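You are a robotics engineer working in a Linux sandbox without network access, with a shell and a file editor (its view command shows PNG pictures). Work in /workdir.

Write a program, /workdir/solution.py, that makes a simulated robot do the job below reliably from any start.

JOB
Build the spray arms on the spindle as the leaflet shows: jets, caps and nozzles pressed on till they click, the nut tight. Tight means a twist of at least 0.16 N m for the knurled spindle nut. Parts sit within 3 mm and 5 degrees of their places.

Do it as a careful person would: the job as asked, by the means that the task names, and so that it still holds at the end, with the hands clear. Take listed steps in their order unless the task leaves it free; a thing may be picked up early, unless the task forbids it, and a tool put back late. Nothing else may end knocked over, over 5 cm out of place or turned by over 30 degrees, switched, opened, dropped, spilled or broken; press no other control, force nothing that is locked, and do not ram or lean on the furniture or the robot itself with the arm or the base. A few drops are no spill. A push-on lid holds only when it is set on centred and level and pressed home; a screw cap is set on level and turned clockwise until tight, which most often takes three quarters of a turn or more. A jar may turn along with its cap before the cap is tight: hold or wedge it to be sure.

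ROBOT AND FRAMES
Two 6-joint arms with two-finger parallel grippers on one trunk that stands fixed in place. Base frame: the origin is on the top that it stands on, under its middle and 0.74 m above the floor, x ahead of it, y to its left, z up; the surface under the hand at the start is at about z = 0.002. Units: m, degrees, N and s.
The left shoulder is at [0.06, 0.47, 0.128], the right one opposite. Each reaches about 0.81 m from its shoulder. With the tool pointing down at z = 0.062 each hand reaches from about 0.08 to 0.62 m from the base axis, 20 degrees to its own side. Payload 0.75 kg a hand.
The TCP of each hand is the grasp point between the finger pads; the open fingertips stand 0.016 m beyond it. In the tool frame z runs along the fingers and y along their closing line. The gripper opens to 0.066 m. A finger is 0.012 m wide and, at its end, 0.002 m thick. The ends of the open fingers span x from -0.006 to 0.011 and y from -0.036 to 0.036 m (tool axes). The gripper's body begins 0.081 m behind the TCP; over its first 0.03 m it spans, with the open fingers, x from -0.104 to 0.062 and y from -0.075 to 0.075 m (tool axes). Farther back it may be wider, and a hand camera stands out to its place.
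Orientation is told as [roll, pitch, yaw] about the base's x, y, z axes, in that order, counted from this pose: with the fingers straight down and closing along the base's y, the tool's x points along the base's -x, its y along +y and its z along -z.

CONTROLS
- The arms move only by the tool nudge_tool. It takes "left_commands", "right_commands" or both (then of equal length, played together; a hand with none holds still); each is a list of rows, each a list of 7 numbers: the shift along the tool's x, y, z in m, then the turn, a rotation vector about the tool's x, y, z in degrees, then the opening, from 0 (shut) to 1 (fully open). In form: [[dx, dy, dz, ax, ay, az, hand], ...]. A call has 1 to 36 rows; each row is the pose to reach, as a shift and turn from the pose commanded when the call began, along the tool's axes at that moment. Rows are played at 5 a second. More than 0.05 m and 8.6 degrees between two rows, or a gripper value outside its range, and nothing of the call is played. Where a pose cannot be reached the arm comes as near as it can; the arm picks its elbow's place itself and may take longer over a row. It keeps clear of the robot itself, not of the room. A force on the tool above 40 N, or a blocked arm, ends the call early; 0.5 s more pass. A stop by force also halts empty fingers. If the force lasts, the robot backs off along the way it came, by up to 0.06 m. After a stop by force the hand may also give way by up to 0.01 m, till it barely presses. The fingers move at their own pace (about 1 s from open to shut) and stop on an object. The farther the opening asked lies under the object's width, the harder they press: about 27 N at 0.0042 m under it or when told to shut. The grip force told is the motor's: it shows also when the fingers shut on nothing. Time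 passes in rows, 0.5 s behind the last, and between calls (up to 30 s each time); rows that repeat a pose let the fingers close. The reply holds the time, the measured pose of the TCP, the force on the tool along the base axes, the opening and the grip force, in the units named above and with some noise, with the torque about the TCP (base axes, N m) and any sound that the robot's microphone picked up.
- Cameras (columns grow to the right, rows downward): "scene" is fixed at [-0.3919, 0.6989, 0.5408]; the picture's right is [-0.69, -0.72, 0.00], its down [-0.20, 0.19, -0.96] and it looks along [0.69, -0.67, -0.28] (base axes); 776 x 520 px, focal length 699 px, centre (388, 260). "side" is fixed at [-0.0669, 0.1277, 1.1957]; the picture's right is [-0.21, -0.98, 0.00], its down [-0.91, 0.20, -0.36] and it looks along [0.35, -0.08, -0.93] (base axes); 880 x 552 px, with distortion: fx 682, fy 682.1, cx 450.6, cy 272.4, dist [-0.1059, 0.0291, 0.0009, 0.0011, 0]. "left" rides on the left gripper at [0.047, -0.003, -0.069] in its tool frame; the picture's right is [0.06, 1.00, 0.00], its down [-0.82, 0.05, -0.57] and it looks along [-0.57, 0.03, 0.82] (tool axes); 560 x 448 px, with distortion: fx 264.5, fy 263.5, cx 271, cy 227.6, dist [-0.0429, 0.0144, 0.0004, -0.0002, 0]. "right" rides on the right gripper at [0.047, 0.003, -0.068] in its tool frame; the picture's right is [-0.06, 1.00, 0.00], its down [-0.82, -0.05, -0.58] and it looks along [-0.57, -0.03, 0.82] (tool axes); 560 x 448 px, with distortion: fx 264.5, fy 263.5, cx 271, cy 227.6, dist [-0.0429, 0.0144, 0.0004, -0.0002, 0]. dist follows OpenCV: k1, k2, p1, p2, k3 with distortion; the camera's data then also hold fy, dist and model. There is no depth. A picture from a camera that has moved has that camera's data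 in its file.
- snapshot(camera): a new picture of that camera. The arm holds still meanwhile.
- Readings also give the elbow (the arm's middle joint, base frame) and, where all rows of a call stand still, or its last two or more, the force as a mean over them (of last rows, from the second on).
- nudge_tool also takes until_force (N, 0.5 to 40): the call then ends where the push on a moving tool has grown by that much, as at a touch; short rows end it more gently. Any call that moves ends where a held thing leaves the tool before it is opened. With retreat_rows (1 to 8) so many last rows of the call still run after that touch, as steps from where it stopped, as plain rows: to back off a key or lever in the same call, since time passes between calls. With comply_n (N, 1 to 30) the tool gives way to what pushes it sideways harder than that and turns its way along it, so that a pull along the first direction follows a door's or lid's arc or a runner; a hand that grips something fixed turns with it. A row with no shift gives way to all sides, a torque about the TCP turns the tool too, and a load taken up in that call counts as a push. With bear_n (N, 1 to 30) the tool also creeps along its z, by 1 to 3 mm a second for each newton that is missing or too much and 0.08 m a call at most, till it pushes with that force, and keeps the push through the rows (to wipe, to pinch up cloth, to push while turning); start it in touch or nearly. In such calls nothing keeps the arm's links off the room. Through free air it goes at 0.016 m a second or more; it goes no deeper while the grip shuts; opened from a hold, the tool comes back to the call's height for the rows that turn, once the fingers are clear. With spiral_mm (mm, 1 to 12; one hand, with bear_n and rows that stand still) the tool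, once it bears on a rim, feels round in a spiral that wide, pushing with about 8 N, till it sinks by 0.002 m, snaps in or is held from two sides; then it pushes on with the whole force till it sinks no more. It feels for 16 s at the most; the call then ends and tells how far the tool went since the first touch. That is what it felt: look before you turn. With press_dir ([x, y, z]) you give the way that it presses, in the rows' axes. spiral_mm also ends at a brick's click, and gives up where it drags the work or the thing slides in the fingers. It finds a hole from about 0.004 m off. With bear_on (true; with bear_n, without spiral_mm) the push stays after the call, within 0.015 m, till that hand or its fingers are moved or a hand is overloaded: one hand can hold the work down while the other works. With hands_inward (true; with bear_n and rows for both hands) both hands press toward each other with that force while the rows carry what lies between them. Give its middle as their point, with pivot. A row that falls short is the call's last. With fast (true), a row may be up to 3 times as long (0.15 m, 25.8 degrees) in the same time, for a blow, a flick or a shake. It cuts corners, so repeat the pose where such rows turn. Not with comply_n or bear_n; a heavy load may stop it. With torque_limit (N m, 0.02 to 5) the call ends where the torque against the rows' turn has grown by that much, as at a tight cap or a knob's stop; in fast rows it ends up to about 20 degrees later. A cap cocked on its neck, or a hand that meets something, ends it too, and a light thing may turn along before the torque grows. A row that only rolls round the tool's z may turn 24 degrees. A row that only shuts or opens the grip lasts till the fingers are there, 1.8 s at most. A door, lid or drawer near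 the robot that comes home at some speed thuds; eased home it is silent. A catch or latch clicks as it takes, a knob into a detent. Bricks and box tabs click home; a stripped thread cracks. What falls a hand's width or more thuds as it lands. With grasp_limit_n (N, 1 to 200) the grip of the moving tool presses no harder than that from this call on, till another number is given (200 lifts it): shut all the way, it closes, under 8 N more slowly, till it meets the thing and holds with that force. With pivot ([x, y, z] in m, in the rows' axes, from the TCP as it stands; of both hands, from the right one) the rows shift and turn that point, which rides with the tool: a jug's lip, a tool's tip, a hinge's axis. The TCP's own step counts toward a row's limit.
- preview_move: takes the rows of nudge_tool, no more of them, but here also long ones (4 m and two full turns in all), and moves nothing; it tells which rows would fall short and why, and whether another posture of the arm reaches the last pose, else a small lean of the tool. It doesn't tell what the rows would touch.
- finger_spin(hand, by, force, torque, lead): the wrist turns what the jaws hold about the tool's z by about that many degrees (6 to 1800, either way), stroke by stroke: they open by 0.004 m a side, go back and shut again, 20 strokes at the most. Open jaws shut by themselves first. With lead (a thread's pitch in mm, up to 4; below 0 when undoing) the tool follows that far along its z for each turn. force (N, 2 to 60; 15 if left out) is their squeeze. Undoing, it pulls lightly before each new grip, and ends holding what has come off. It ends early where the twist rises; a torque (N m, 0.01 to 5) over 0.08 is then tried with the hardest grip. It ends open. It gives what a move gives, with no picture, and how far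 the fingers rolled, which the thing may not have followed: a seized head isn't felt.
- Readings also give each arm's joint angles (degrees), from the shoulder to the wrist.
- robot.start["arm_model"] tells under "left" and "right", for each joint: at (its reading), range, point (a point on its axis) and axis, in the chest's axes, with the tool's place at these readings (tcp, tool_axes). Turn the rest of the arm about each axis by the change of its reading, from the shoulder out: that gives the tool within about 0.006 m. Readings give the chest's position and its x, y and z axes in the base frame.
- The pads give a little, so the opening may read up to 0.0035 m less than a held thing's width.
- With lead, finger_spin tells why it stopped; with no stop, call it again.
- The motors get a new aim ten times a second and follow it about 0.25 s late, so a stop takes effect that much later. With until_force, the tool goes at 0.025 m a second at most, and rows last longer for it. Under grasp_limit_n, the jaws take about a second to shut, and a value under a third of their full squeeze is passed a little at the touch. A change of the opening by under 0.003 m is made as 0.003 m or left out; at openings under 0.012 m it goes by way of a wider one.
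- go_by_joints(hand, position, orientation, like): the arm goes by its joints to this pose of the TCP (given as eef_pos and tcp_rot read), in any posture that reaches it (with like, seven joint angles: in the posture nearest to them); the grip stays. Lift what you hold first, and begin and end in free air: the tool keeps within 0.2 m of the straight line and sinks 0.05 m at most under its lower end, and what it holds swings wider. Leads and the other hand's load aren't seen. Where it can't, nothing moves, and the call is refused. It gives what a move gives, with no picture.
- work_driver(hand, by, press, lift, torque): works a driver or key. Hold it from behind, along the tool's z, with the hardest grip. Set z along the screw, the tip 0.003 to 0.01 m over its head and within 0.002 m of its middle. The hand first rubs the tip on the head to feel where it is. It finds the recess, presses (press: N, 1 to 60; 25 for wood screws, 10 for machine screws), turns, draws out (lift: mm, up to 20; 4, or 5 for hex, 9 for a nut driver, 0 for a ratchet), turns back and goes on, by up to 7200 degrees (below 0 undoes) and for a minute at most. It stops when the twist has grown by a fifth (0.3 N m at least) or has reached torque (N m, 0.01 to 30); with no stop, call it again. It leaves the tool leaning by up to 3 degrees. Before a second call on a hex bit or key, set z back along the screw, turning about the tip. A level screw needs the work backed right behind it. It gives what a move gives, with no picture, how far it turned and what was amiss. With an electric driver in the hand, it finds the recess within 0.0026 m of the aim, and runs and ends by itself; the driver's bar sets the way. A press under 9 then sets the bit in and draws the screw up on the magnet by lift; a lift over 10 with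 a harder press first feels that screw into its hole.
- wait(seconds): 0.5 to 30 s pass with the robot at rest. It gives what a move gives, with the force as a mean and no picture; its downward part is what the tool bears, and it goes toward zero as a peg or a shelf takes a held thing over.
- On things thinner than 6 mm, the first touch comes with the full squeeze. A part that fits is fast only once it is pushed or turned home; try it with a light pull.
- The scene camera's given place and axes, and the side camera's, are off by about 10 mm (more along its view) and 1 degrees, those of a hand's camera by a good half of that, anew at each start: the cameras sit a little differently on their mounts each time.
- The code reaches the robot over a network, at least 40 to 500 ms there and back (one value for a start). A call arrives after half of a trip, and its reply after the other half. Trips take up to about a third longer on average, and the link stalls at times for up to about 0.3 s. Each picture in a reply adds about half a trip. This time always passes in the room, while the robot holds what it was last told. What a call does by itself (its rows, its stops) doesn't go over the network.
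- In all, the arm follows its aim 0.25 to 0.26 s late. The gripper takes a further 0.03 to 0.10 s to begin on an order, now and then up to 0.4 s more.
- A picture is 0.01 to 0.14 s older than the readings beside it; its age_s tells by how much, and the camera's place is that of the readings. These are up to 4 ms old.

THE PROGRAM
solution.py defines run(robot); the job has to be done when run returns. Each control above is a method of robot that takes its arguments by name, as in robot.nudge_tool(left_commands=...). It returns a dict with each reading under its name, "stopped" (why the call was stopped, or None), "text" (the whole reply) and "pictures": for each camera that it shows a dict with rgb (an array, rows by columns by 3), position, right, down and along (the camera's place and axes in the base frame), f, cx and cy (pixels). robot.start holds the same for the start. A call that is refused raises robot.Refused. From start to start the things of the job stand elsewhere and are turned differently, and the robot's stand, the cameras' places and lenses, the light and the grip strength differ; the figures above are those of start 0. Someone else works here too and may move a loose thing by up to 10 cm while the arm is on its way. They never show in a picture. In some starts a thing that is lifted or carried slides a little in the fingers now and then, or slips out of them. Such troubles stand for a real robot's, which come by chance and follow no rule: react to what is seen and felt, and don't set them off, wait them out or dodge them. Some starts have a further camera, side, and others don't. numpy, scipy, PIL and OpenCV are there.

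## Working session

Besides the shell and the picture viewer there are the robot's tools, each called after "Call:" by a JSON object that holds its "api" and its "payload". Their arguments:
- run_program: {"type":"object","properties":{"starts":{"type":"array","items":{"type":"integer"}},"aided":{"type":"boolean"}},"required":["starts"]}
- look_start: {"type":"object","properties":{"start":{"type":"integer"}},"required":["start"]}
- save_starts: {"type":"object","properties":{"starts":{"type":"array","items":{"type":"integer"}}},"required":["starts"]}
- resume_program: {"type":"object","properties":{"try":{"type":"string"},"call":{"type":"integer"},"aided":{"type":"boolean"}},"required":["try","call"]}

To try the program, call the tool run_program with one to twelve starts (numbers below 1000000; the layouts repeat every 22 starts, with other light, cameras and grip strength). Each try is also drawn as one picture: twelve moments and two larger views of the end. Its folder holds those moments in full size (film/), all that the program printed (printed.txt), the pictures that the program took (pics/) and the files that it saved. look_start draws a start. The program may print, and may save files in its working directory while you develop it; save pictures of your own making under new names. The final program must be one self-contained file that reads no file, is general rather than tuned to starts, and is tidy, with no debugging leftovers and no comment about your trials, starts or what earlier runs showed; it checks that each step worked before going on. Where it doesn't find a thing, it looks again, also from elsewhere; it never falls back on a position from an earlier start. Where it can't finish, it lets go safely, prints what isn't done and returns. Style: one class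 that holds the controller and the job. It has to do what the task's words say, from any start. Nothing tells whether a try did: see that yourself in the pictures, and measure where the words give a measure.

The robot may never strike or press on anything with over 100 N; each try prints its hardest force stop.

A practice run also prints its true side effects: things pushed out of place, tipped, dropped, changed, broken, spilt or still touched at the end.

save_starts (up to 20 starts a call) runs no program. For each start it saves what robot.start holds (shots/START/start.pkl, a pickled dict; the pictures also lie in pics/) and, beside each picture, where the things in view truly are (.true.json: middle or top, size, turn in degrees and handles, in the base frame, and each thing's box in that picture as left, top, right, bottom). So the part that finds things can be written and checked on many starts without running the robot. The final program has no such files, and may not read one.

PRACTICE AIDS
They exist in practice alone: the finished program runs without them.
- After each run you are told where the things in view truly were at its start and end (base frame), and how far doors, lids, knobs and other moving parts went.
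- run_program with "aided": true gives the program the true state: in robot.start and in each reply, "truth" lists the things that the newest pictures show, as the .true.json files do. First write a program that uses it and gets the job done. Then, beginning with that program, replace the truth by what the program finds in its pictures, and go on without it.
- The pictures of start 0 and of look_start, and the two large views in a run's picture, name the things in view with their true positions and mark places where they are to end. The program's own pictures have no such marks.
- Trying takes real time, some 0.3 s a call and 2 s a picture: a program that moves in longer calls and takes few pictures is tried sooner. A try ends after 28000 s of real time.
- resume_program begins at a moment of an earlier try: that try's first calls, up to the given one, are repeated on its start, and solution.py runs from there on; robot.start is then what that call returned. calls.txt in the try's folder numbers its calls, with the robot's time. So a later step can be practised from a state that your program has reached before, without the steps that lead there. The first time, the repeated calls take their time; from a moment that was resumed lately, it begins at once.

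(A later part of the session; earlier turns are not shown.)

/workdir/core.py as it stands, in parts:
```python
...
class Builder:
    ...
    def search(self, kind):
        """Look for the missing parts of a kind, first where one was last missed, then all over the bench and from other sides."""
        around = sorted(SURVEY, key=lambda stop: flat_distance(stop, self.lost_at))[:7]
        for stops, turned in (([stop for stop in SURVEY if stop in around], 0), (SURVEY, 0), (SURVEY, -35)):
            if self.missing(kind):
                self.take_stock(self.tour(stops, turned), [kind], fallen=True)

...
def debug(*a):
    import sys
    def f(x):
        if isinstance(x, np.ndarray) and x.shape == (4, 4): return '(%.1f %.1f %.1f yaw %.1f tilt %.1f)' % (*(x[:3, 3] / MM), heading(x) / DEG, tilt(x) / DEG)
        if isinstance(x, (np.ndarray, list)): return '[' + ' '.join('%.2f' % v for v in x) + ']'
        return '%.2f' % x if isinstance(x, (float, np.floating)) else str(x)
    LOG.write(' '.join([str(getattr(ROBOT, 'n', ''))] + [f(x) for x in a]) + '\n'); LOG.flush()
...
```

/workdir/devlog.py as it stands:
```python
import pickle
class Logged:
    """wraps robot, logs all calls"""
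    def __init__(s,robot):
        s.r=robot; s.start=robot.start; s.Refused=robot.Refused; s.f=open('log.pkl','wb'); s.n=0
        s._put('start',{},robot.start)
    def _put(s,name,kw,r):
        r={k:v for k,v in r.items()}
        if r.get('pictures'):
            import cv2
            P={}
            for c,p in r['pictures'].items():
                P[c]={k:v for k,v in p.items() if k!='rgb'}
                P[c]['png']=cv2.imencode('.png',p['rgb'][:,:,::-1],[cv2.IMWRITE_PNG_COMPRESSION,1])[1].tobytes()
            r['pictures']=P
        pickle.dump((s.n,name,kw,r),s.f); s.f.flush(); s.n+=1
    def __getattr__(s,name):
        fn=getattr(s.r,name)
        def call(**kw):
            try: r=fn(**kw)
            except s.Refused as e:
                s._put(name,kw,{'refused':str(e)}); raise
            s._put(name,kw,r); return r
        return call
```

```bash
cd /workdir; cat src/8_control.py; cat solution.py; cat build.sh
```

```text
class Builder:
    """Drives the right arm, finds the parts with its camera and builds them up."""

    def __init__(self, robot):
        self.robot = robot
        self.base, self.offsets, self.flex = np.eye(4), np.zeros(6), np.zeros(6)
        self.lags = np.array([[-0.14, -0.12, -0.94, -0.24, -0.26, -0.2], [0.1, -0.14, -0.08, 0.22, 0.25, 0.18]]) * DEG
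        self.opening = FULL_OPENING
        self.clicks = 0
        self.note(robot.start)
        self.told_mount = inverse(self.tool) @ self.told_camera(robot.snapshot(camera="right")["pictures"]["right"])
        self.mount = self.told_mount
        self.aim = self.joints
        self.stand, self.held = None, None  # the place of what is held is told in the tool's frame
        self.loose, self.stack, self.fixed, self.planned = [], [], [], []
        self.lost_at, self.failed_grips, self.faults = self.tips, [], []
        self.clutter, self.free_spots = ROBOT_BASES, np.zeros((0, 3))

    # ------------------------------------------------------------ state of the arm

    def note(self, reply):
        """Take in the readings of a reply."""
        rotation = Rotation.from_euler("xyz", reply["right_tcp_rot"], degrees=True).as_matrix() @ DOWNWARD
        self.joints = joint_angles(pose(reply["right_eef_pos"], rotation))
        self.width = reply["right_gripper_width"]
        self.clicks += sum("snap" in line or "click" in line for line in reply["text"].splitlines() if line.startswith("heard"))
        self.reply = reply

    def true_pose(self, joints):
        return self.base @ chain(joints + self.offsets + self.flex * own_weight(joints))[0]

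    def joints_for(self, tool):
        joints = joint_angles(inverse(self.base) @ tool) - self.offsets
        return joints - self.flex * own_weight(joints)

    def reaches(self, tool):
        joints = self.joints_for(tool)
        return np.all(joints > JOINT_RANGE[0]) and np.all(joints < JOINT_RANGE[1])

    @property
    def tool(self):
        return self.true_pose(self.joints)

    @property
    def tips(self):
        return carry(self.tool, TIPS)

    def friction_band(self, joints):
        """How far a joint's aim has to lead for the joint to turn backward, and forward."""
        band = self.lags.copy()
        band[0, 1] -= 0.28 * DEG * own_weight(joints)[1]
        return band

    # ------------------------------------------------------------ moving

    def rows(self, aims):
        """The rows that lead to these joint aims."""
        shifts = [inverse(chain(self.aim)[0]) @ chain(aim)[0] for aim in aims]
        return np.array([[*shift[:3, 3], *turn_vector(shift[:3, :3]) / DEG, min(self.opening / FULL_OPENING, 1)] for shift in shifts]).tolist()

    def play(self, aims):
        """Lead the motors through these joint aims; False if the robot stopped the move."""
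        steps = []
        for before, after in zip([self.aim] + aims, aims):
            step = inverse(chain(before)[0]) @ chain(after)[0]
            count = int(max(np.linalg.norm(step[:3, 3]) / (45 * MM), np.linalg.norm(turn_vector(step[:3, :3])) / (8 * DEG))) + 1
            steps += list(np.linspace(before, after, count + 1)[1:])
        while steps:
            batch, steps = steps[:36], steps[36:]
            self.note(self.robot.nudge_tool(right_commands=self.rows(batch)))
            self.aim = batch[-1]
            stopped = self.reply["stopped"] or "out of reach" in self.reply["text"]
            if self.held and not self.opening and not self.grips():
                raise Trouble(f"the {self.held.kind.name} has slipped out of the fingers")
            if stopped:
                debug("STOP", stopped, self.reply["right_ft_force"])
                self.relax()
                return False
        return True

    def grips(self):
        return self.width > min(2 * self.held.kind.radius, self.held.kind.height) - 4 * MM

    def relax(self):
        """Set the motors' aim anew, so that the arm rests where it is."""
        self.aim = self.joints + self.friction_band(self.joints).mean(0)
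        tool = chain(self.aim)[0]
        angles = Rotation.from_matrix(tool[:3, :3] @ DOWNWARD).as_euler("xyz", degrees=True)
        try:
            self.note(self.robot.go_by_joints(hand="right", position=tool[:3, 3].tolist(), orientation=angles.tolist(),
                                              like=self.reply["right_joint angles"]))
        except self.robot.Refused:
            debug("RELAX REFUSED")
            self.aim = self.joints

    def path(self, start, goal, pace):
        """Joint angles that take the fingers' ends along a straight line, easing in and out."""
        first, last = self.joints_for(start), self.joints_for(goal)
        ends = carry(start, TIPS), carry(goal, TIPS)
        swing = max(np.abs(last - first).max(), np.linalg.norm(turn_vector(start[:3, :3].T @ goal[:3, :3])))
        count = int(1.25 * max(np.linalg.norm(ends[1] - ends[0]) / pace, swing / (7 * DEG))) + 1
        shares = np.arange(1, count + 1) / count
        result = []
        for share in shares - np.sin(2 * np.pi * shares) / (10 * np.pi):
            rotation = self.true_pose(first + share * (last - first))[:3, :3]
            result.append(self.joints_for(pose(ends[0] + share * (ends[1] - ends[0]) - rotation @ TIPS, rotation)))
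        return result

    def move(self, *goals, pace=30 * MM):
        """Go through poses of the tool, leading each joint by what its friction and load take."""
        lead, joints, aims = self.aim - self.joints, self.joints, []
        for start, goal in zip((self.tool,) + goals, goals):
            for ahead in self.path(start, goal, pace):
                change, band = ahead - joints, self.friction_band(ahead)
                lead = lead + np.clip(np.abs(change) / (0.05 * DEG), 0, 1) * (np.where(change > 0, band[1], band[0]) - lead)
                joints = ahead
                aims.append(joints + lead)
        if not self.play(aims):
            raise Trouble("the hand met something")
        for joint in np.flatnonzero(np.abs(change) > 0.3 * DEG):
            self.lags[int(change[joint] > 0), joint] += 0.1 * np.clip(joints[joint] - self.joints[joint], -0.5 * DEG, 0.5 * DEG)

    def settle(self, goal, within=1.5 * MM, pace=10 * MM):
        """Move, and correct till the fingers' ends are that near their goal."""
        for attempt in range(5):
            self.move(goal, pace=pace)
            gap = np.linalg.norm(self.tips - carry(goal, TIPS))
            if gap < within:
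                return
            if attempt == 2:
                self.relax()
        if gap > within + 2.5 * MM:
            raise Trouble("the hand does not get to its place")

    def miss(self, point, goal):
        """By how much a point of the tool would miss a goal if the shoulder alone lowered it."""
        gap, arc = goal - carry(self.tool, point), point_slopes(self.joints, point)[:, 1]
        return (gap - arc * gap[2] / arc[2])[:2]

    def trim(self, point, goal, within):
        """Bring a point of the tool over a goal with the wrist alone, shaking its joints free of their friction."""
        for _ in range(10):
            gap = self.miss(point, goal)
            if np.linalg.norm(gap) < within:
                return True
            slopes = point_slopes(self.joints, point)[:2, 3:5]
            change = np.linalg.solve(slopes, gap)
            loose = np.r_[0, 0, 0, np.abs(change) * np.linalg.norm(slopes, axis=0) > 0.6 * within, 0]
            centred = self.joints + self.friction_band(self.joints).mean(0) + np.r_[0, 0, 0, change, 0]
            rest = np.where(loose, centred, self.aim)
            rest[[0, 2]] = centred[[0, 2]]
            rest[1] = min(self.aim[1], self.joints[1] + self.friction_band(self.joints)[1, 1] - 0.4 * DEG)
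            self.play([rest + loose * swing * DEG for swing in (0.55, -0.45, 0.35, -0.27, 0.19, -0.1, 0)])
        return False

    def sink(self, depth):
        """Lower the hand with the shoulder alone, so that it keeps its line; returns how far the aim now lies deeper."""
        lever, free = -point_slopes(self.joints, TIPS)[2, 1], self.friction_band(self.joints)[1, 1]
        aim = self.aim.copy()
        aim[1] = max(aim[1], self.joints[1] + free - 0.15 * DEG) + depth / lever
        self.play([aim, aim])
        return (self.aim[1] - self.joints[1] - free) * lever

    def bear(self, force):
        """Push straight down with about that force (N), each joint taking its share; False if the robot stopped it."""
        torque = -force * point_slopes(self.joints, TIPS)[2]
        band = self.friction_band(self.joints)
        aim = self.joints + band.mean(0) + torque / STIFFNESS
        aim[1] += (band[1, 1] - band[0, 1]) / 2
        return self.play([(self.aim + aim) / 2, aim, aim])

    def roll(self, angle, step, **limits):
        """Turn the last joint alone to an angle, by that much a row; False if the twist stopped it."""
        count = min(int(abs(angle - self.aim[5]) / step) + 1, 36)
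        rows = [[0, 0, 0, 0, 0, turned / DEG, min(self.opening / FULL_OPENING, 1)]
                for turned in np.linspace(0, angle - self.aim[5], count + 1)[1:].tolist()]
        self.note(self.robot.nudge_tool(right_commands=rows, **limits))
        self.aim = np.r_[self.aim[:5], angle]
        return not self.reply["stopped"]

    def set_fingers(self, opening):
        self.opening = opening
        self.play([self.aim])

    # ------------------------------------------------------------ looking

    @staticmethod
    def told_camera(picture):
        axes = np.array([picture["right"], picture["down"], picture["along"]]).T
        return pose(picture["position"], Rotation.from_matrix(axes).as_matrix())

    def look(self):
        """A view through the hand's camera, once the arm has come to rest."""
        time.sleep(0.25)
        picture = self.robot.snapshot(camera="right")["pictures"]["right"]
        self.joints = joint_angles(self.told_camera(picture) @ inverse(self.told_mount))
        rgb = np.ascontiguousarray(picture["rgb"])
        lens = np.array([[picture["f"], 0, picture["cx"]], [0, picture.get("fy", picture["f"]), picture["cy"]], [0, 0, 1]])
        view = SimpleNamespace(rgb=rgb, lab=cv2.cvtColor(rgb.astype(np.float32) / 255, cv2.COLOR_RGB2Lab), lens=lens,
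                               dist=np.array(picture.get("dist", np.zeros(5)), float), joints=self.joints, width=self.width)
        self.placed(view)
        for solid in self.held.shape if self.held else ():
            blot(view.fingers, view, solid, self.tool @ self.held.place)
        view.fingers = cv2.dilate(view.fingers, np.ones((5, 5), np.uint8)) if self.held else view.fingers
        return view

    def placed(self, view):
        """Give a view its camera's place as it is known by now."""
        view.camera, view.fingers = self.true_pose(view.joints) @ self.mount, finger_mask(view, self.mount)
        return view

    def from_hand(self, view):
        """The view, told in the tool's frame."""
        return SimpleNamespace(**{**vars(view), "camera": self.mount, "fingers": finger_mask(view, self.mount)})
import sys; sys.path.insert(0,'/workdir')
import importlib, core
from devlog import Logged
def run(robot):
    importlib.reload(core)
    r=Logged(robot); core.ROBOT=r; core.LOG=open('debug.txt','w'); core.run(r)
cd /workdir; cat src/[1-9]_*.py > core.py
cat >> core.py <<'F'


def debug(*a):
    import sys
    def f(x):
        if isinstance(x, np.ndarray) and x.shape == (4, 4): return '(%.1f %.1f %.1f yaw %.1f tilt %.1f)' % (*(x[:3, 3] / MM), heading(x) / DEG, tilt(x) / DEG)
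        if isinstance(x, (np.ndarray, list)): return '[' + ' '.join('%.2f' % v for v in x) + ']'
        return '%.2f' % x if isinstance(x, (float, np.floating)) else str(x)
    LOG.write(' '.join([str(getattr(ROBOT, 'n', ''))] + [f(x) for x in a]) + '\n'); LOG.flush()
import sys
LOG, ROBOT = sys.stdout, None
F
```

```bash
cd /workdir; sed -n 225,335p src/9_job.py
```

```text
    def check_grip(self, view):
        """See how the held part sits between the fingers, and whether it has slid or tipped there."""
        held, view = self.held, self.from_hand(view)
        doubt = np.array([1 * MM, 1 * MM, 1 * MM, 0.7 * DEG, 3 * DEG, (2 if held.kind.stubs else 0.01) * DEG])

        def fit(angle, slide):
            start = pose(PADS + slide * MM * UP, turn([0, angle * DEG, 0])) @ pose(-PADS) @ held.gripped
            place, share = fit_shape([view], held.shape, start, doubt, (4, 2.5, 1.5, 1.5))
            return share - 0.002 * abs(angle) - 0.004 * abs(slide), place

        share, held.place = fit(0, 0)
        change = inverse(held.gripped) @ held.place
        if share < (0.42 if held.kind.stubs else 0.6) or np.linalg.norm(change[:2, 3]) > 1.6 * MM or abs(change[2, 3]) > 2 * MM:
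            fits = [fit(angle, slide) for angle in (0, -10, 10, -22, 22, -36, 36) for slide in (0, 2, -2, 4, 6, 9)]
            share, place = max(fits, key=lambda result: result[0])
            debug("  SHIFT", share, (place[:3, 3] - held.gripped[:3, 3]) / MM, place[:3, 2] / DEG)
            if share < 0.3:
                held.place = held.gripped
                raise Trouble(f"the {held.kind.name} does not sit right in the fingers")
            held.shifted |= np.linalg.norm(place[:3, 3] - held.gripped[:3, 3]) > 2 * MM
            held.place = held.gripped = place
        debug("  held", share, held.place[:3, 3] / MM, held.place[:3, 2] / DEG, self.width / MM)

    def sits_straight(self):
        held = self.held
        return bool(held.kind.stubs) or (not held.shifted and tilt(pose(rotation=DOWNWARD) @ held.place) < 5.5 * DEG
                                         and abs(held.place[2, 3] - TIPS[2] - held.kind.grip) < 3.5 * MM)

    def holding_at(self, place):
        """The tool's pose that gives the held part this place."""
        return place @ inverse(self.held.place)

    def let_go(self, spare):
        part, self.held = self.held, None
        self.set_fingers(min(self.width + spare, FULL_OPENING))
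        part.place = self.tool @ part.place
        return part

    def ways_to_set_down(self):
        """For one free spot after the other, the (cost, pose of the tool) choices that leave the held part there."""
        held = self.held
        if held.kind.stubs:
            yield [(0, self.holding_at(held.home @ pose(0.5 * MM * UP, turn(side * UP)))) for side in (0, np.pi)]
            return
        points = np.vstack([self.obstacles(), cloud(self.planned)])
        spots = self.free_spots[cKDTree(points[:, :2]).query(self.free_spots[:, :2])[0] > held.kind.radius + 25 * MM]
        spots = sorted(spots, key=lambda spot: flat_distance(spot, self.tips) + 2 * abs(flat_distance(spot, SHOULDER) - 0.35))
        slant = np.arctan2(-held.place[0, 2], -held.place[2, 2])
        lean = np.clip(slant if abs(slant) < 100 * DEG else slant - np.sign(slant) * np.pi / 2, -32 * DEG, 42 * DEG)
        for spot in spots[::4]:
            if self.reaches(hand_pose(spot + 0.05 * UP)) and hand_gap(points, hand_pose(spot), 2 * held.kind.radius + 16 * MM) > 12 * MM:
                choices = []
                for yaw in np.arange(-90, 151, 30) * DEG:
                    tool = hand_pose(spot, yaw, lean)
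                    part = carry(tool @ held.place, held.points)
                    lowest = min(part[:, 2].min(), carry(tool, TIPS + [[-5 * MM, 0, 0], [5 * MM, 0, 0]])[:, 2].min() - 1 * MM)
                    choices.append((abs(yaw), pose([*(spot - part.mean(0))[:2], 0.5 * MM - lowest]) @ tool))
                yield choices

    def set_down(self):
        """Leave the held part on a free spot of the mat, as upright as the hand can."""
        kind = self.held.kind
        bests = (self.best_choice(choices, self.width + 12 * MM) for choices in self.ways_to_set_down())
        tool = next((best[1] for best in bests if best and (best[0] < 3 or kind.stubs)), None)
        if tool is None:
            raise Trouble(f"there is no free spot for the {kind.name}")
        debug("set down", tool @ self.held.place, tool)
        self.travel(lifted(tool, 25 * MM))
        self.settle(lifted(tool, 6 * MM))
        self.move(tool, pace=3 * MM)
        part = self.let_go(12 * MM)
        self.lost_at = middle(part)
        self.move(lifted(self.tool, 40 * MM), pace=15 * MM)
        spot, view = middle(part) * [1, 1, 0], self.look()
        ways = [pose(spot, turn(heading(part.place) * UP))] + (ways_to_lie(kind, spot) if tilt(part.place) > 10 * DEG else [])
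        part.place, score = max((locate([view], kind, way, 12 * MM, []) for way in ways), key=lambda result: result[1])
        debug("  left", score, part.place)
        if score > 0.4:
            self.loose.append(part)

    def fetch(self, kind):
        """Get a part of that kind into the hand, sitting straight in the fingers."""
        for _ in range(5):
            self.search(kind)
            parts = [item for item in self.loose if item.kind is kind]
            if not parts:
                raise Trouble(f"no {kind.name} is to be seen")
            self.pick(parts[-1])
            if self.sits_straight():
                return
            self.set_down()
        raise Trouble(f"the {kind.name} will not sit straight in the fingers")

    def make_room(self):
        """Move aside the parts that the hand could no longer take straight once the arms are on the spindle."""
        for part in list(self.loose):
            points = cloud([self.stand] + self.planned[:1 + (part.kind in (NOZZLE, WASHER, NUT))])
            tools = (self.grip_pose(part, yaw * DEG, 0.0) for yaw in range(-120, 181, 20))
            if not part.kind.stubs and all(hand_gap(points, tool, 2 * part.kind.radius + 16 * MM) < 10 * MM for tool in tools):
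                self.pick(part)
                self.set_down()

    # ------------------------------------------------------------ building

    def on_spindle(self, height, yaw=0.0):
        return self.stand.place @ pose(height * UP, turn(yaw * UP))

    def mounted(self, kind):
        return next(item for item in self.stack if item.kind is kind)
```

Call:
{"api": "run_program", "payload": {"starts": [2,8,5,15]}}

```text
start 2: the program ran to its end; ended at 1518 s after 994 calls; force stops 0; side effects: none; picture: runs/025_start2/film.png
truly, at the start (base frame, m): bearing ring middle [0.352, -0.414, 0.008], turned -130.0 degrees; wash arm middle [0.465, -0.033, 0.015], turned -89.0 degrees; spacer sleeve middle [0.173, -0.117, 0.011], turned 92.0 degrees; bearing ring middle [0.147, -0.202, 0.006], turned -17.0 degrees; rinse arm middle [0.485, -0.381, 0.017], turned -90.0 degrees; thrust washer middle [0.284, -0.365, 0.007], turned 36.0 degrees; drive jet middle [0.237, -0.175, 0.011], turned -153.0 degrees; wash jet middle [0.235, -0.098, 0.011], turned -47.0 degrees; wash jet middle [0.306, 0.006, 0.011], turned -134.0 degrees; wash jet middle [0.274, -0.133, 0.011], turned -97.0 degrees; wash jet middle [0.057, -0.089, 0.009], turned 54.0 degrees; drive jet middle [0.303, 0.057, 0.011], turned 10.0 degrees; flushing cap middle [0.214, -0.226, 0.008], turned 157.0 degrees; flushing cap middle [0.244, 0.045, 0.01], turned -89.0 degrees; rinse nozzle middle [0.304, -0.516, 0.011], turned 114.0 degrees; rinse nozzle middle [0.217, -0.288, 0.009], turned -22.0 degrees
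truly, at the end (base frame, m): bearing ring middle [0.342, -0.229, 0.048], turned -89.0 degrees; wash arm middle [0.342, -0.23, 0.067], turned -88.0 degrees; spacer sleeve middle [0.342, -0.23, 0.091], turned 93.0 degrees; bearing ring middle [0.342, -0.23, 0.108], turned -20.0 degrees; rinse arm middle [0.342, -0.23, 0.129], turned 179.0 degrees; thrust washer middle [0.342, -0.23, 0.148], turned 36.0 degrees; drive jet middle [0.345, -0.342, 0.081], turned -152.0 degrees; wash jet middle [0.34, -0.15, 0.081], turned -137.0 degrees; wash jet middle [0.341, -0.182, 0.081], turned 137.0 degrees; wash jet middle [0.343, -0.278, 0.081], turned -10.0 degrees; wash jet middle [0.344, -0.31, 0.081], turned 56.0 degrees; drive jet middle [0.339, -0.118, 0.081], turned 13.0 degrees; flushing cap middle [0.346, -0.376, 0.08], turned 160.0 degrees; flushing cap middle [0.338, -0.084, 0.08], turned -69.0 degrees; rinse nozzle middle [0.288, -0.229, 0.138], turned 113.0 degrees; rinse nozzle middle [0.442, -0.232, 0.138], turned -23.0 degrees
Trouble: the hand does not get to its place
Trouble: the wash jet does not go onto its stub
Trouble: the wash jet does not go onto its stub
The spray arms are built.

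start 8: the program ran to its end; ended at 2008 s after 1406 calls; force stops 3, the hardest at 43 N; side effects: none; picture: runs/025_start8/film.png
truly, at the start (base frame, m): bearing ring middle [0.184, -0.074, 0.006], turned -79.0 degrees; wash arm middle [0.479, -0.079, 0.015], turned -91.0 degrees; spacer sleeve middle [0.233, -0.077, 0.013], turned -101.0 degrees; bearing ring middle [0.124, -0.34, 0.006], turned -125.0 degrees; rinse arm middle [0.489, -0.38, 0.017], turned -93.0 degrees; thrust washer middle [0.326, -0.448, 0.007], turned 112.0 degrees; drive jet middle [0.401, -0.349, 0.011], turned -126.0 degrees; wash jet middle [0.211, -0.139, 0.009], turned 153.0 degrees; wash jet middle [0.427, -0.244, 0.011], turned -58.0 degrees; wash jet middle [0.209, -0.315, 0.009], turned -53.0 degrees; wash jet middle [0.193, -0.22, 0.009], turned -168.0 degrees; drive jet middle [0.24, -0.19, 0.011], turned 55.0 degrees; flushing cap middle [0.313, 0.069, 0.01], turned 88.0 degrees; flushing cap middle [0.109, -0.083, 0.008], turned 66.0 degrees; rinse nozzle middle [0.44, -0.438, 0.011], turned 81.0 degrees; rinse nozzle middle [0.252, -0.366, 0.011], turned -125.0 degrees
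truly, at the end (base frame, m): bearing ring middle [0.342, -0.23, 0.048], turned -54.0 degrees; wash arm middle [0.342, -0.23, 0.067], turned -89.0 degrees; spacer sleeve middle [0.342, -0.23, 0.091], turned -111.0 degrees; bearing ring middle [0.342, -0.23, 0.108], turned -121.0 degrees; rinse arm middle [0.342, -0.23, 0.129], turned -180.0 degrees; thrust washer middle [0.342, -0.23, 0.148], turned 76.0 degrees; drive jet middle [0.34, -0.118, 0.081], turned 47.0 degrees; wash jet middle [0.344, -0.31, 0.081], turned 67.0 degrees; wash jet middle [0.343, -0.278, 0.081], turned 17.0 degrees; wash jet middle [0.34, -0.15, 0.081], turned -145.0 degrees; wash jet middle [0.341, -0.182, 0.081], turned 107.0 degrees; drive jet middle [0.344, -0.342, 0.081], turned 48.0 degrees; flushing cap middle [0.339, -0.084, 0.08], turned 78.0 degrees; flushing cap middle [0.345, -0.376, 0.08], turned 71.0 degrees; rinse nozzle middle [0.398, -0.235, 0.142], turned 80.0 degrees; rinse nozzle middle [0.289, -0.227, 0.141], turned -112.0 degrees
Trouble: the wash jet does not go onto its stub
Trouble: the wash jet does not go onto its stub
Trouble: the bearing ring is no longer where it was
Not done: a rinse nozzle has not clicked; a rinse nozzle has not clicked; a rinse nozzle has not clicked; a rinse nozzle has not clicked

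start 5: the program ran to its end; ended at 1463 s after 998 calls; force stops 0; side effects: none; picture: runs/025_start5/film.png
truly, at the start (base frame, m): bearing ring middle [0.412, -0.058, 0.008], turned -174.0 degrees; wash arm middle [0.485, -0.062, 0.015], turned -90.0 degrees; spacer sleeve middle [0.312, -0.408, 0.013], turned -166.0 degrees; bearing ring middle [0.195, -0.177, 0.006], turned -116.0 degrees; rinse arm middle [0.482, -0.393, 0.017], turned -89.0 degrees; thrust washer middle [0.171, -0.3, 0.005], turned 18.0 degrees; drive jet middle [0.357, -0.069, 0.011], turned 16.0 degrees; wash jet middle [0.245, -0.292, 0.011], turned 70.0 degrees; wash jet middle [0.306, 0.029, 0.011], turned 93.0 degrees; wash jet middle [0.124, -0.025, 0.009], turned -122.0 degrees; wash jet middle [0.373, -0.006, 0.011], turned -141.0 degrees; drive jet middle [0.409, 0.033, 0.011], turned -176.0 degrees; flushing cap middle [0.255, -0.183, 0.01], turned 104.0 degrees; flushing cap middle [0.254, -0.368, 0.01], turned -158.0 degrees; rinse nozzle middle [0.202, -0.355, 0.009], turned 94.0 degrees; rinse nozzle middle [0.383, -0.119, 0.011], turned -93.0 degrees
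truly, at the end (base frame, m): bearing ring middle [0.412, -0.058, 0.008], turned -174.0 degrees; wash arm middle [0.342, -0.23, 0.067], turned -86.0 degrees; spacer sleeve middle [0.415, -0.426, 0.013], turned 176.0 degrees; bearing ring middle [0.342, -0.23, 0.048], turned -107.0 degrees; rinse arm middle [0.482, -0.393, 0.017], turned -89.0 degrees; thrust washer middle [0.171, -0.3, 0.005], turned 18.0 degrees; drive jet middle [0.35, -0.341, 0.081], turned -36.0 degrees; wash jet middle [0.348, -0.309, 0.081], turned -14.0 degrees; wash jet middle [0.247, -0.129, 0.011], turned 106.0 degrees; wash jet middle [0.337, -0.15, 0.081], turned 132.0 degrees; wash jet middle [0.373, -0.006, 0.011], turned -141.0 degrees; drive jet middle [0.334, -0.118, 0.081], turned 171.0 degrees; flushing cap middle [0.352, -0.375, 0.08], turned 111.0 degrees; flushing cap middle [0.332, -0.084, 0.08], turned -160.0 degrees; rinse nozzle middle [0.202, -0.355, 0.009], turned 94.0 degrees; rinse nozzle middle [0.261, -0.084, 0.011], turned -93.0 degrees
Trouble: the flushing cap has shifted in the fingers
Trouble: the wash jet does not go onto its stub
Trouble: the wash jet does not go onto its stub
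Trouble: the wash jet has shifted in the fingers
Trouble: the wash jet has shifted in the fingers
Trouble: the wash jet does not go onto its stub
Trouble: the wash jet does not go onto its stub
Trouble: the wash jet does not go onto its stub
Trouble: the wash jet does not go onto its stub
Not done: press a wash jet onto the wash arm; press a wash jet onto the wash arm; put a spacer sleeve on the spindle; put a bearing ring on the spindle; put a rinse arm on the spindle; press a rinse nozzle onto the rinse arm; press a rinse nozzle onto the rinse arm; press a rinse nozzle onto the rinse arm; press a rinse nozzle onto the rinse arm; put a thrust washer on the spindle; screw the nut tight; line up the wash arm; line up the rinse arm

start 15: the program ran to its end; ended at 1753 s after 1221 calls; force stops 0; side effects: none; picture: runs/025_start15/film.png
truly, at the start (base frame, m): bearing ring middle [0.426, -0.249, 0.008], turned -159.0 degrees; wash arm middle [0.486, -0.032, 0.015], turned -90.0 degrees; spacer sleeve middle [0.235, -0.053, 0.013], turned 1.0 degrees; bearing ring middle [0.334, -0.497, 0.008], turned 61.0 degrees; rinse arm middle [0.485, -0.38, 0.017], turned -90.0 degrees; thrust washer middle [0.551, -0.506, 0.007], turned -16.0 degrees; drive jet middle [0.188, -0.109, 0.009], turned 117.0 degrees; wash jet middle [0.248, -0.19, 0.011], turned 39.0 degrees; wash jet middle [0.265, -0.14, 0.011], turned 146.0 degrees; wash jet middle [0.06, -0.16, 0.009], turned -154.0 degrees; wash jet middle [0.195, -0.275, 0.009], turned 75.0 degrees; drive jet middle [0.273, -0.374, 0.011], turned -155.0 degrees; flushing cap middle [0.298, 0.054, 0.01], turned -35.0 degrees; flushing cap middle [0.418, 0.036, 0.01], turned 126.0 degrees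; rinse nozzle middle [0.433, -0.5, 0.011], turned -67.0 degrees; rinse nozzle middle [0.284, -0.422, 0.011], turned 54.0 degrees
truly, at the end (base frame, m): bearing ring middle [0.342, -0.23, 0.048], turned -154.0 degrees; wash arm middle [0.342, -0.23, 0.067], turned -82.0 degrees; spacer sleeve middle [0.235, -0.053, 0.013], turned 1.0 degrees; bearing ring middle [0.334, -0.497, 0.008], turned 61.0 degrees; rinse arm middle [0.485, -0.38, 0.017], turned -90.0 degrees; thrust washer middle [0.551, -0.506, 0.007], turned -16.0 degrees; drive jet middle [0.358, -0.341, 0.081], turned 124.0 degrees; wash jet middle [0.248, -0.19, 0.011], turned 39.0 degrees; wash jet middle [0.331, -0.151, 0.081], turned 63.0 degrees; wash jet middle [0.354, -0.309, 0.081], turned 119.0 degrees; wash jet middle [0.441, -0.33, 0.011], turned 74.0 degrees; drive jet middle [0.326, -0.119, 0.081], turned -147.0 degrees; flushing cap middle [0.363, -0.374, 0.08], turned -35.0 degrees; flushing cap middle [0.321, -0.085, 0.08], turned 113.0 degrees; rinse nozzle middle [0.433, -0.5, 0.011], turned -67.0 degrees; rinse nozzle middle [0.284, -0.422, 0.011], turned 54.0 degrees
Trouble: the rinse nozzle is no longer where it was
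Trouble: the hand does not get to its place
Trouble: the wash jet does not go onto its stub
Trouble: the wash jet does not go onto its stub
Trouble: the wash jet does not go onto its stub
Trouble: the wash jet does not go onto its stub
Trouble: the wash jet does not go onto its stub
Trouble: the wash jet does not go onto its stub
Trouble: the wash jet does not go onto its stub
Trouble: the wash jet does not go onto its stub
Trouble: the wash jet does not go onto its stub
Trouble: the wash jet does not go onto its stub
Not done: press a wash jet onto the wash arm; press a wash jet onto the wash arm; put a spacer sleeve on the spindle; put a bearing ring on the spindle; put a rinse arm on the spindle; press a rinse nozzle onto the rinse arm; press a rinse nozzle onto the rinse arm; press a rinse nozzle onto the rinse arm; press a rinse nozzle onto the rinse arm; put a thrust washer on the spindle; screw the nut tight; line up the wash arm; line up the rinse arm
```

```bash
cd /workdir; grep -n -B25 -A3 "TROUBLE" runs/025_start2/debug.txt | cut -c1-170 | head -150
```

```text
74-163   held 0.91 [2.42 0.59 20.66] [-0.49 -0.04 -57.29] 20.40
75-163 press flushing cap -146.00 0.00 (343.8 -375.8 88.7 yaw 0.1 tilt 179.5)
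76-165   held 0.85 [2.48 0.56 20.69] [-0.66 -0.11 -57.29] 20.40
77-165   track 0.77 1 (341.5 -229.2 51.9 yaw -0.0 tilt 0.2)
78-165   stub 1.00 [341.56 -375.03 78.44]
79-168   held 0.83 [2.42 0.59 20.72] [-0.62 -0.05 -57.29] 20.40
80-168   track 0.72 1 (341.5 -229.3 51.9 yaw -0.1 tilt 0.3)
81-168   stub 1.00 [341.54 -375.04 78.45]
82-170   held 0.91 [2.47 0.48 20.85] [-0.75 -0.10 -57.29] 20.40
83-170   track 0.69 1 (341.5 -229.3 51.8 yaw -0.1 tilt 0.3)
84-170   stub 1.00 [341.52 -375.05 78.48]
85-175   sink [0.97 0.68 3.91] 0.90 2.90
86-180   sink [0.53 -0.18 3.03] 0.08 2.60
87-182   sink [0.83 0.05 2.23] 1.09 2.30
88-184   sink [-0.23 -0.07 -1.02] -1.19 -0.20
89-185   sink [-0.61 -0.15 -3.19] -0.86 -0.60
90-186   sink [-0.25 0.06 -4.09] 0.59 3.00
91-187   sink [-0.60 -0.08 -6.26] 0.93 2.90
92-188   bear 6 [339.22 -375.91 74.05] 4.40 0
93-189   bear 10 [338.96 -376.17 72.57] 11.50 0
94-190   bear 14 [339.13 -375.97 71.68] 15.20 1
95-191   depth True -10.70
96-193 pick flushing cap (242.9 46.7 0.1 yaw -0.0 tilt 2.5) 0.00 0.00 37.80
97-195   seen 0.85 (243.7 45.8 0.0 yaw -0.0 tilt 1.0)
98-197   seen 0.85 (243.6 46.0 -0.7 yaw -0.0 tilt 0.7)
99:203 TROUBLE the hand does not get to its place
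100-206 pick flushing cap (243.8 46.0 -1.0 yaw -0.0 tilt 0.9) -20.00 0.00 37.80
101-208   seen 0.86 (243.9 46.0 -0.6 yaw -0.0 tilt 0.3)
102-210   seen 0.78 (244.2 46.1 -0.6 yaw -0.0 tilt 0.4)
--
265-429   stub 0.00 [340.10 -149.29 78.48]
266-432   sink [0.50 0.51 3.39] 0.32 0.60
267-435   sink [0.15 -0.11 0.67] -1.39 2.30
268-436   sink [0.12 -0.18 -0.74] -0.26 3.50
269-437   sink [0.12 -0.18 -0.74] 2.24 6.10
270-438   sink [0.18 -0.22 -0.84] 3.95 7.20
271-439   sink [0.21 0.40 -1.76] 3.92 10.20
272-440   sink [0.21 0.50 -1.96] 6.24 16.70
273-440   MISSED
274-442   held 0.75 [3.06 0.67 21.19] [4.90 0.02 -57.09] 15.60
275-442   track 0.80 1 (341.8 -229.6 52.2 yaw 1.0 tilt 0.1)
276-442   stub 0.00 [340.36 -149.56 78.09]
277-444   held 0.74 [2.95 0.64 21.25] [5.28 0.05 -57.05] 15.60
278-444   track 0.79 1 (341.9 -229.2 52.2 yaw 1.0 tilt 0.2)
279-444   stub 0.00 [340.50 -149.34 78.50]
280-446   held 0.85 [2.93 0.65 21.39] [5.11 0.01 -57.07] 15.60
281-446   track 0.79 1 (341.8 -229.2 52.2 yaw 1.0 tilt 0.3)
282-446   stub 0.00 [340.47 -149.30 78.58]
283-449   sink [0.44 0.52 3.50] -1.41 -1.70
284-451   sink [-0.07 0.00 1.28] -1.02 2.00
285-452   sink [-0.34 -0.08 -1.34] -0.87 1.40
286-453   sink [-0.38 -0.08 -1.84] 1.06 2.90
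287-454   sink [-0.26 -0.25 -1.85] 2.20 7.40
288-455   sink [-0.26 -0.25 -1.85] 4.70 11.70
289-455   MISSED
290:456 TROUBLE the wash jet does not go onto its stub
291-458 set down (262.0 -82.0 0.5 yaw 0.0 tilt 0.0) (266.8 -82.7 21.5 yaw -0.0 tilt 174.9)
292-464   left 0.93 (262.3 -82.5 0.2 yaw 0.2 tilt 0.7)
293-464 pick wash jet (262.3 -82.5 0.2 yaw 0.2 tilt 0.7) 0.00 0.00 32.80
--
347-529   held 0.93 [3.42 0.76 19.70] [0.34 -0.17 -57.29] 15.60
348-529   track 0.90 1 (341.1 -228.7 52.2 yaw 0.6 tilt 0.2)
349-529   stub 1.00 [341.56 -276.65 78.30]
350-532   sink [0.32 0.35 3.57] 0.36 2.30
351-533   sink [0.18 -0.12 0.30] -0.07 0.00
352-534   sink [0.25 0.08 -0.20] 1.68 5.20
353-535   sink [0.11 -0.19 -1.08] 3.25 7.00
354-536   sink [0.08 -0.17 -1.16] 3.94 11.30
355-537   sink [0.08 -0.17 -1.26] 6.39 14.10
356-537   MISSED
357-539   held 0.97 [3.37 0.70 19.73] [0.61 -0.12 -57.29] 15.60
358-539   track 0.87 1 (341.0 -228.7 52.2 yaw 1.0 tilt 0.1)
359-539   stub 1.00 [341.84 -276.62 78.19]
360-541   held 0.89 [3.41 0.71 19.66] [0.63 -0.15 -57.29] 15.60
361-541   track 0.90 1 (341.0 -228.5 52.1 yaw 1.0 tilt 0.1)
362-541   stub 1.00 [341.84 -276.56 78.13]
363-543   held 0.90 [3.41 0.71 19.71] [0.24 -0.18 -57.29] 15.60
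364-543   track 0.90 1 (341.1 -228.5 52.1 yaw 1.0 tilt 0.1)
365-543   stub 1.00 [341.87 -276.57 78.16]
366-546   sink [0.02 0.22 2.47] 0.28 2.50
367-547   sink [0.11 0.14 0.39] 0.31 3.00
368-548   sink [-0.19 0.27 -0.79] 0.97 4.70
369-549   sink [-0.12 0.37 -0.79] 3.02 8.90
370-550   sink [-0.02 0.37 -0.89] 5.39 14.50
371-550   MISSED
372:551 TROUBLE the wash jet does not go onto its stub
373-553 set down (402.0 -418.0 0.5 yaw -0.0 tilt 0.2) (405.5 -418.7 20.2 yaw -0.0 tilt 179.8)
374-559   left 0.91 (401.8 -418.5 0.3 yaw -0.1 tilt 0.2)
375-559 pick wash jet (401.8 -418.5 0.3 yaw -0.1 tilt 0.2) 0.00 0.00 32.80
```

View /workdir/runs/025_start2/film.png

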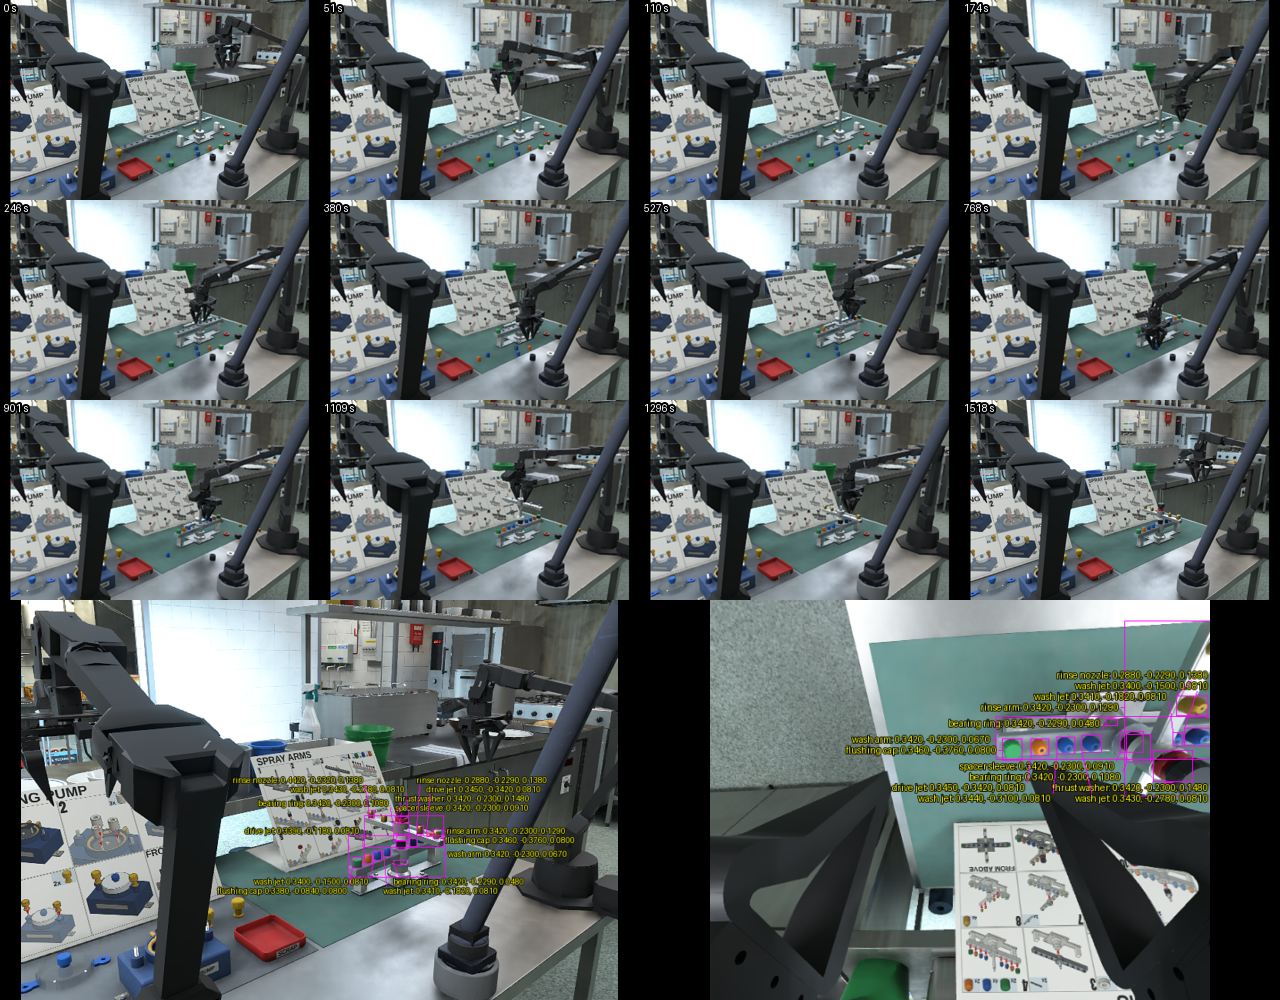

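```bash
cd /workdir; cat > tmp/presses.py <<'E'
import sys,re,glob
for d in sys.argv[1:]:
    print('==',d)
    cur=None
    for l in open(d+'/debug.txt'):
        t=l.split()
        if t[1]=='press':
            if cur: print(cur)
            m=re.search(r'yaw (\S+) tilt (\S+)\)',l)
            cur='%s %s y=%s yaw=%s t=%s'%(t[0],t[2],t[4],m.group(1),m.group(2))
        elif cur and t[1]=='stub': stub=t[2]
        elif cur and t[1]=='sink': last=re.search(r'\[(.*)\]',l).group(1).split()
        elif cur and t[1]=='MISSED': cur+=' MISS(%s,%s)'%(stub,last[2])
        elif cur and t[1]=='depth': cur+=' depth %s %s stub %s'%(t[2],t[3],stub)
        elif cur and t[1] in('STOP','SHIFT','TROUBLE'): cur+=' '+t[1]
    print(cur)
E
python tmp/presses.py runs/025_start*
```

```text
== runs/025_start15
164 flushing y=-146.00 yaw=-0.8 t=178.7 depth True -9.88 stub 0.00
271 flushing y=146.00 yaw=-1.0 t=179.1 depth True -10.43 stub 1.00
312 drive y=-112.00 yaw=-0.8 t=179.5 depth True -8.56 stub 0.00
343 drive y=112.00 yaw=-0.7 t=179.5 depth True -8.11 stub 0.00
379 wash y=-80.00 yaw=89.1 t=179.8 MISS(0.00,-1.11) MISS(0.00,-1.23) MISS(0.00,-1.85) TROUBLE
447 wash y=-80.00 yaw=89.5 t=179.8 MISS(0.00,-2.01) MISS(0.00,-1.17) MISS(0.00,-1.86) TROUBLE
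558 wash y=-80.00 yaw=-89.7 t=179.8 depth True -7.37 stub 0.00
590 wash y=80.00 yaw=-89.4 t=179.8 depth True -7.85 stub 0.00
625 wash y=-48.00 yaw=90.6 t=179.8 MISS(0.00,-1.08) MISS(0.00,-1.11) MISS(0.00,-1.21) TROUBLE
695 wash y=-48.00 yaw=90.9 t=179.6 MISS(0.00,-0.50) MISS(0.00,-0.53) MISS(1.00,-0.95) TROUBLE
765 wash y=-48.00 yaw=91.8 t=179.6 MISS(0.00,-0.71) MISS(0.00,-1.58) MISS(0.00,-0.31) TROUBLE
839 wash y=-48.00 yaw=92.8 t=179.7 MISS(0.00,-0.78) MISS(0.00,-1.22) MISS(0.00,-1.49) TROUBLE
923 wash y=-48.00 yaw=93.5 t=179.9 MISS(0.00,-1.63) MISS(0.00,-1.96) MISS(0.00,-1.20) TROUBLE
996 wash y=-48.00 yaw=94.6 t=179.8 MISS(0.00,-1.02) MISS(0.00,-1.56) MISS(0.00,-2.00) TROUBLE
1072 wash y=-48.00 yaw=95.3 t=179.8 MISS(0.00,-2.10) MISS(0.00,-1.42) MISS(0.00,-1.58) TROUBLE
1169 wash y=-48.00 yaw=95.9 t=179.8 MISS(0.00,-1.53) MISS(0.00,-1.48) MISS(0.00,-1.14) TROUBLE
== runs/025_start2
163 flushing y=-146.00 yaw=0.1 t=179.5 depth True -10.70 stub 1.00 TROUBLE
220 flushing y=146.00 yaw=-0.1 t=178.9 depth True -11.05 stub 0.00
254 drive y=-112.00 yaw=-0.4 t=179.1 depth True -8.60 stub 0.00
288 drive y=112.00 yaw=0.4 t=179.9 depth True -9.21 stub 0.00
321 wash y=-80.00 yaw=89.8 t=179.6 MISS(0.00,-1.96) MISS(1.00,-2.32) depth True -8.14 stub 1.00
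408 wash y=80.00 yaw=-89.6 t=179.5 MISS(0.00,-1.08) MISS(0.00,-1.96) MISS(0.00,-1.85) TROUBLE
473 wash y=80.00 yaw=-89.0 t=179.2 depth True -7.06 stub 0.00
505 wash y=-48.00 yaw=91.0 t=179.2 MISS(0.00,-0.71) MISS(1.00,-1.26) MISS(1.00,-0.89) TROUBLE
569 wash y=-48.00 yaw=91.0 t=179.2 MISS(0.00,-1.24) depth True -6.96 stub 1.00
622 wash y=48.00 yaw=-88.2 t=179.9 MISS(0.00,-1.46) depth True -6.99 stub 1.00
744 rinse y=-100.00 yaw=-0.1 t=179.4 depth True -13.28 stub 0.70
782 rinse y=100.00 yaw=-0.2 t=179.6 depth True -12.24 stub 1.00
822 rinse y=-55.00 yaw=1.9 t=179.9 depth True -10.14 stub 0.90
848 rinse y=55.00 yaw=0.3 t=179.6 depth True -11.99 stub 1.00
== runs/025_start5
208 flushing y=-146.00 yaw=0.8 t=179.3 depth True -10.87 stub 1.00
245 flushing y=146.00 yaw=0.6 t=178.5 SHIFT TROUBLE
267 flushing y=146.00 yaw=0.6 t=178.8 depth True -11.55 stub 0.00
300 drive y=-112.00 yaw=0.3 t=179.7 depth True -7.92 stub 0.00
370 drive y=112.00 yaw=0.8 t=179.9 depth True -10.31 stub 0.00
398 wash y=-80.00 yaw=-89.2 t=179.8 depth True -6.80 stub 0.00
448 wash y=80.00 yaw=-89.1 t=179.9 depth True -7.54 stub 0.00
478 wash y=-48.00 yaw=90.9 t=179.6 MISS(0.00,-0.02) MISS(1.00,-1.41) MISS(0.00,-1.11) TROUBLE
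568 wash y=-48.00 yaw=91.2 t=179.7 MISS(0.00,-0.18) MISS(1.00,-0.35) MISS(1.00,-0.82) TROUBLE
668 wash y=-48.00 yaw=91.4 t=179.7 MISS(0.00,-1.84) TROUBLE
709 wash y=-48.00 yaw=91.4 t=179.9 MISS(0.00,-1.43) SHIFT TROUBLE
742 wash y=-48.00 yaw=91.2 t=179.8 MISS(0.00,-0.05) MISS(0.00,-0.99) MISS(0.00,-0.21) TROUBLE
798 wash y=-48.00 yaw=91.6 t=179.9 MISS(0.00,-0.50) MISS(0.60,-1.39) MISS(0.60,-2.07) TROUBLE
873 wash y=-48.00 yaw=92.4 t=179.9 MISS(0.00,0.14) MISS(1.00,-0.29) MISS(0.60,-0.58) TROUBLE
940 wash y=-48.00 yaw=92.4 t=179.9 MISS(0.00,-0.55) MISS(1.00,-1.10) MISS(0.00,-0.41) TROUBLE
== runs/025_start8
132 flushing y=-146.00 yaw=1.1 t=179.2 depth True -10.86 stub 1.00
223 flushing y=146.00 yaw=1.0 t=179.0 depth True -10.89 stub 0.00
254 drive y=-112.00 yaw=0.9 t=179.8 depth True -8.88 stub 1.00 SHIFT
291 drive y=112.00 yaw=1.6 t=179.6 depth True -8.60 stub 1.00
333 wash y=-80.00 yaw=-89.2 t=179.5 depth True -8.83 stub 1.00
378 wash y=80.00 yaw=-88.8 t=179.5 MISS(0.00,-2.58) depth True -8.11 stub 0.00
438 wash y=-48.00 yaw=91.4 t=179.5 MISS(0.00,-1.62) MISS(1.00,-2.17) MISS(1.00,-2.45) TROUBLE
511 wash y=-48.00 yaw=91.7 t=179.8 MISS(1.00,-0.05) MISS(1.00,-1.46) MISS(1.00,-1.93) TROUBLE
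651 wash y=-48.00 yaw=92.1 t=179.7 depth True -7.87 stub 1.00
690 wash y=48.00 yaw=-87.1 t=179.8 depth True -7.48 stub 0.00 TROUBLE SHIFT
844 rinse y=-100.00 yaw=1.4 t=179.5 depth False -7.43 stub 1.00 STOP
927 rinse y=100.00 yaw=8.6 t=179.0 depth False -12.07 stub 1.00
999 rinse y=-55.00 yaw=4.2 t=179.0 depth False -12.56 stub 1.00
1166 rinse y=55.00 yaw=8.8 t=179.8 STOP depth False -5.99 stub 0.90 STOP
```

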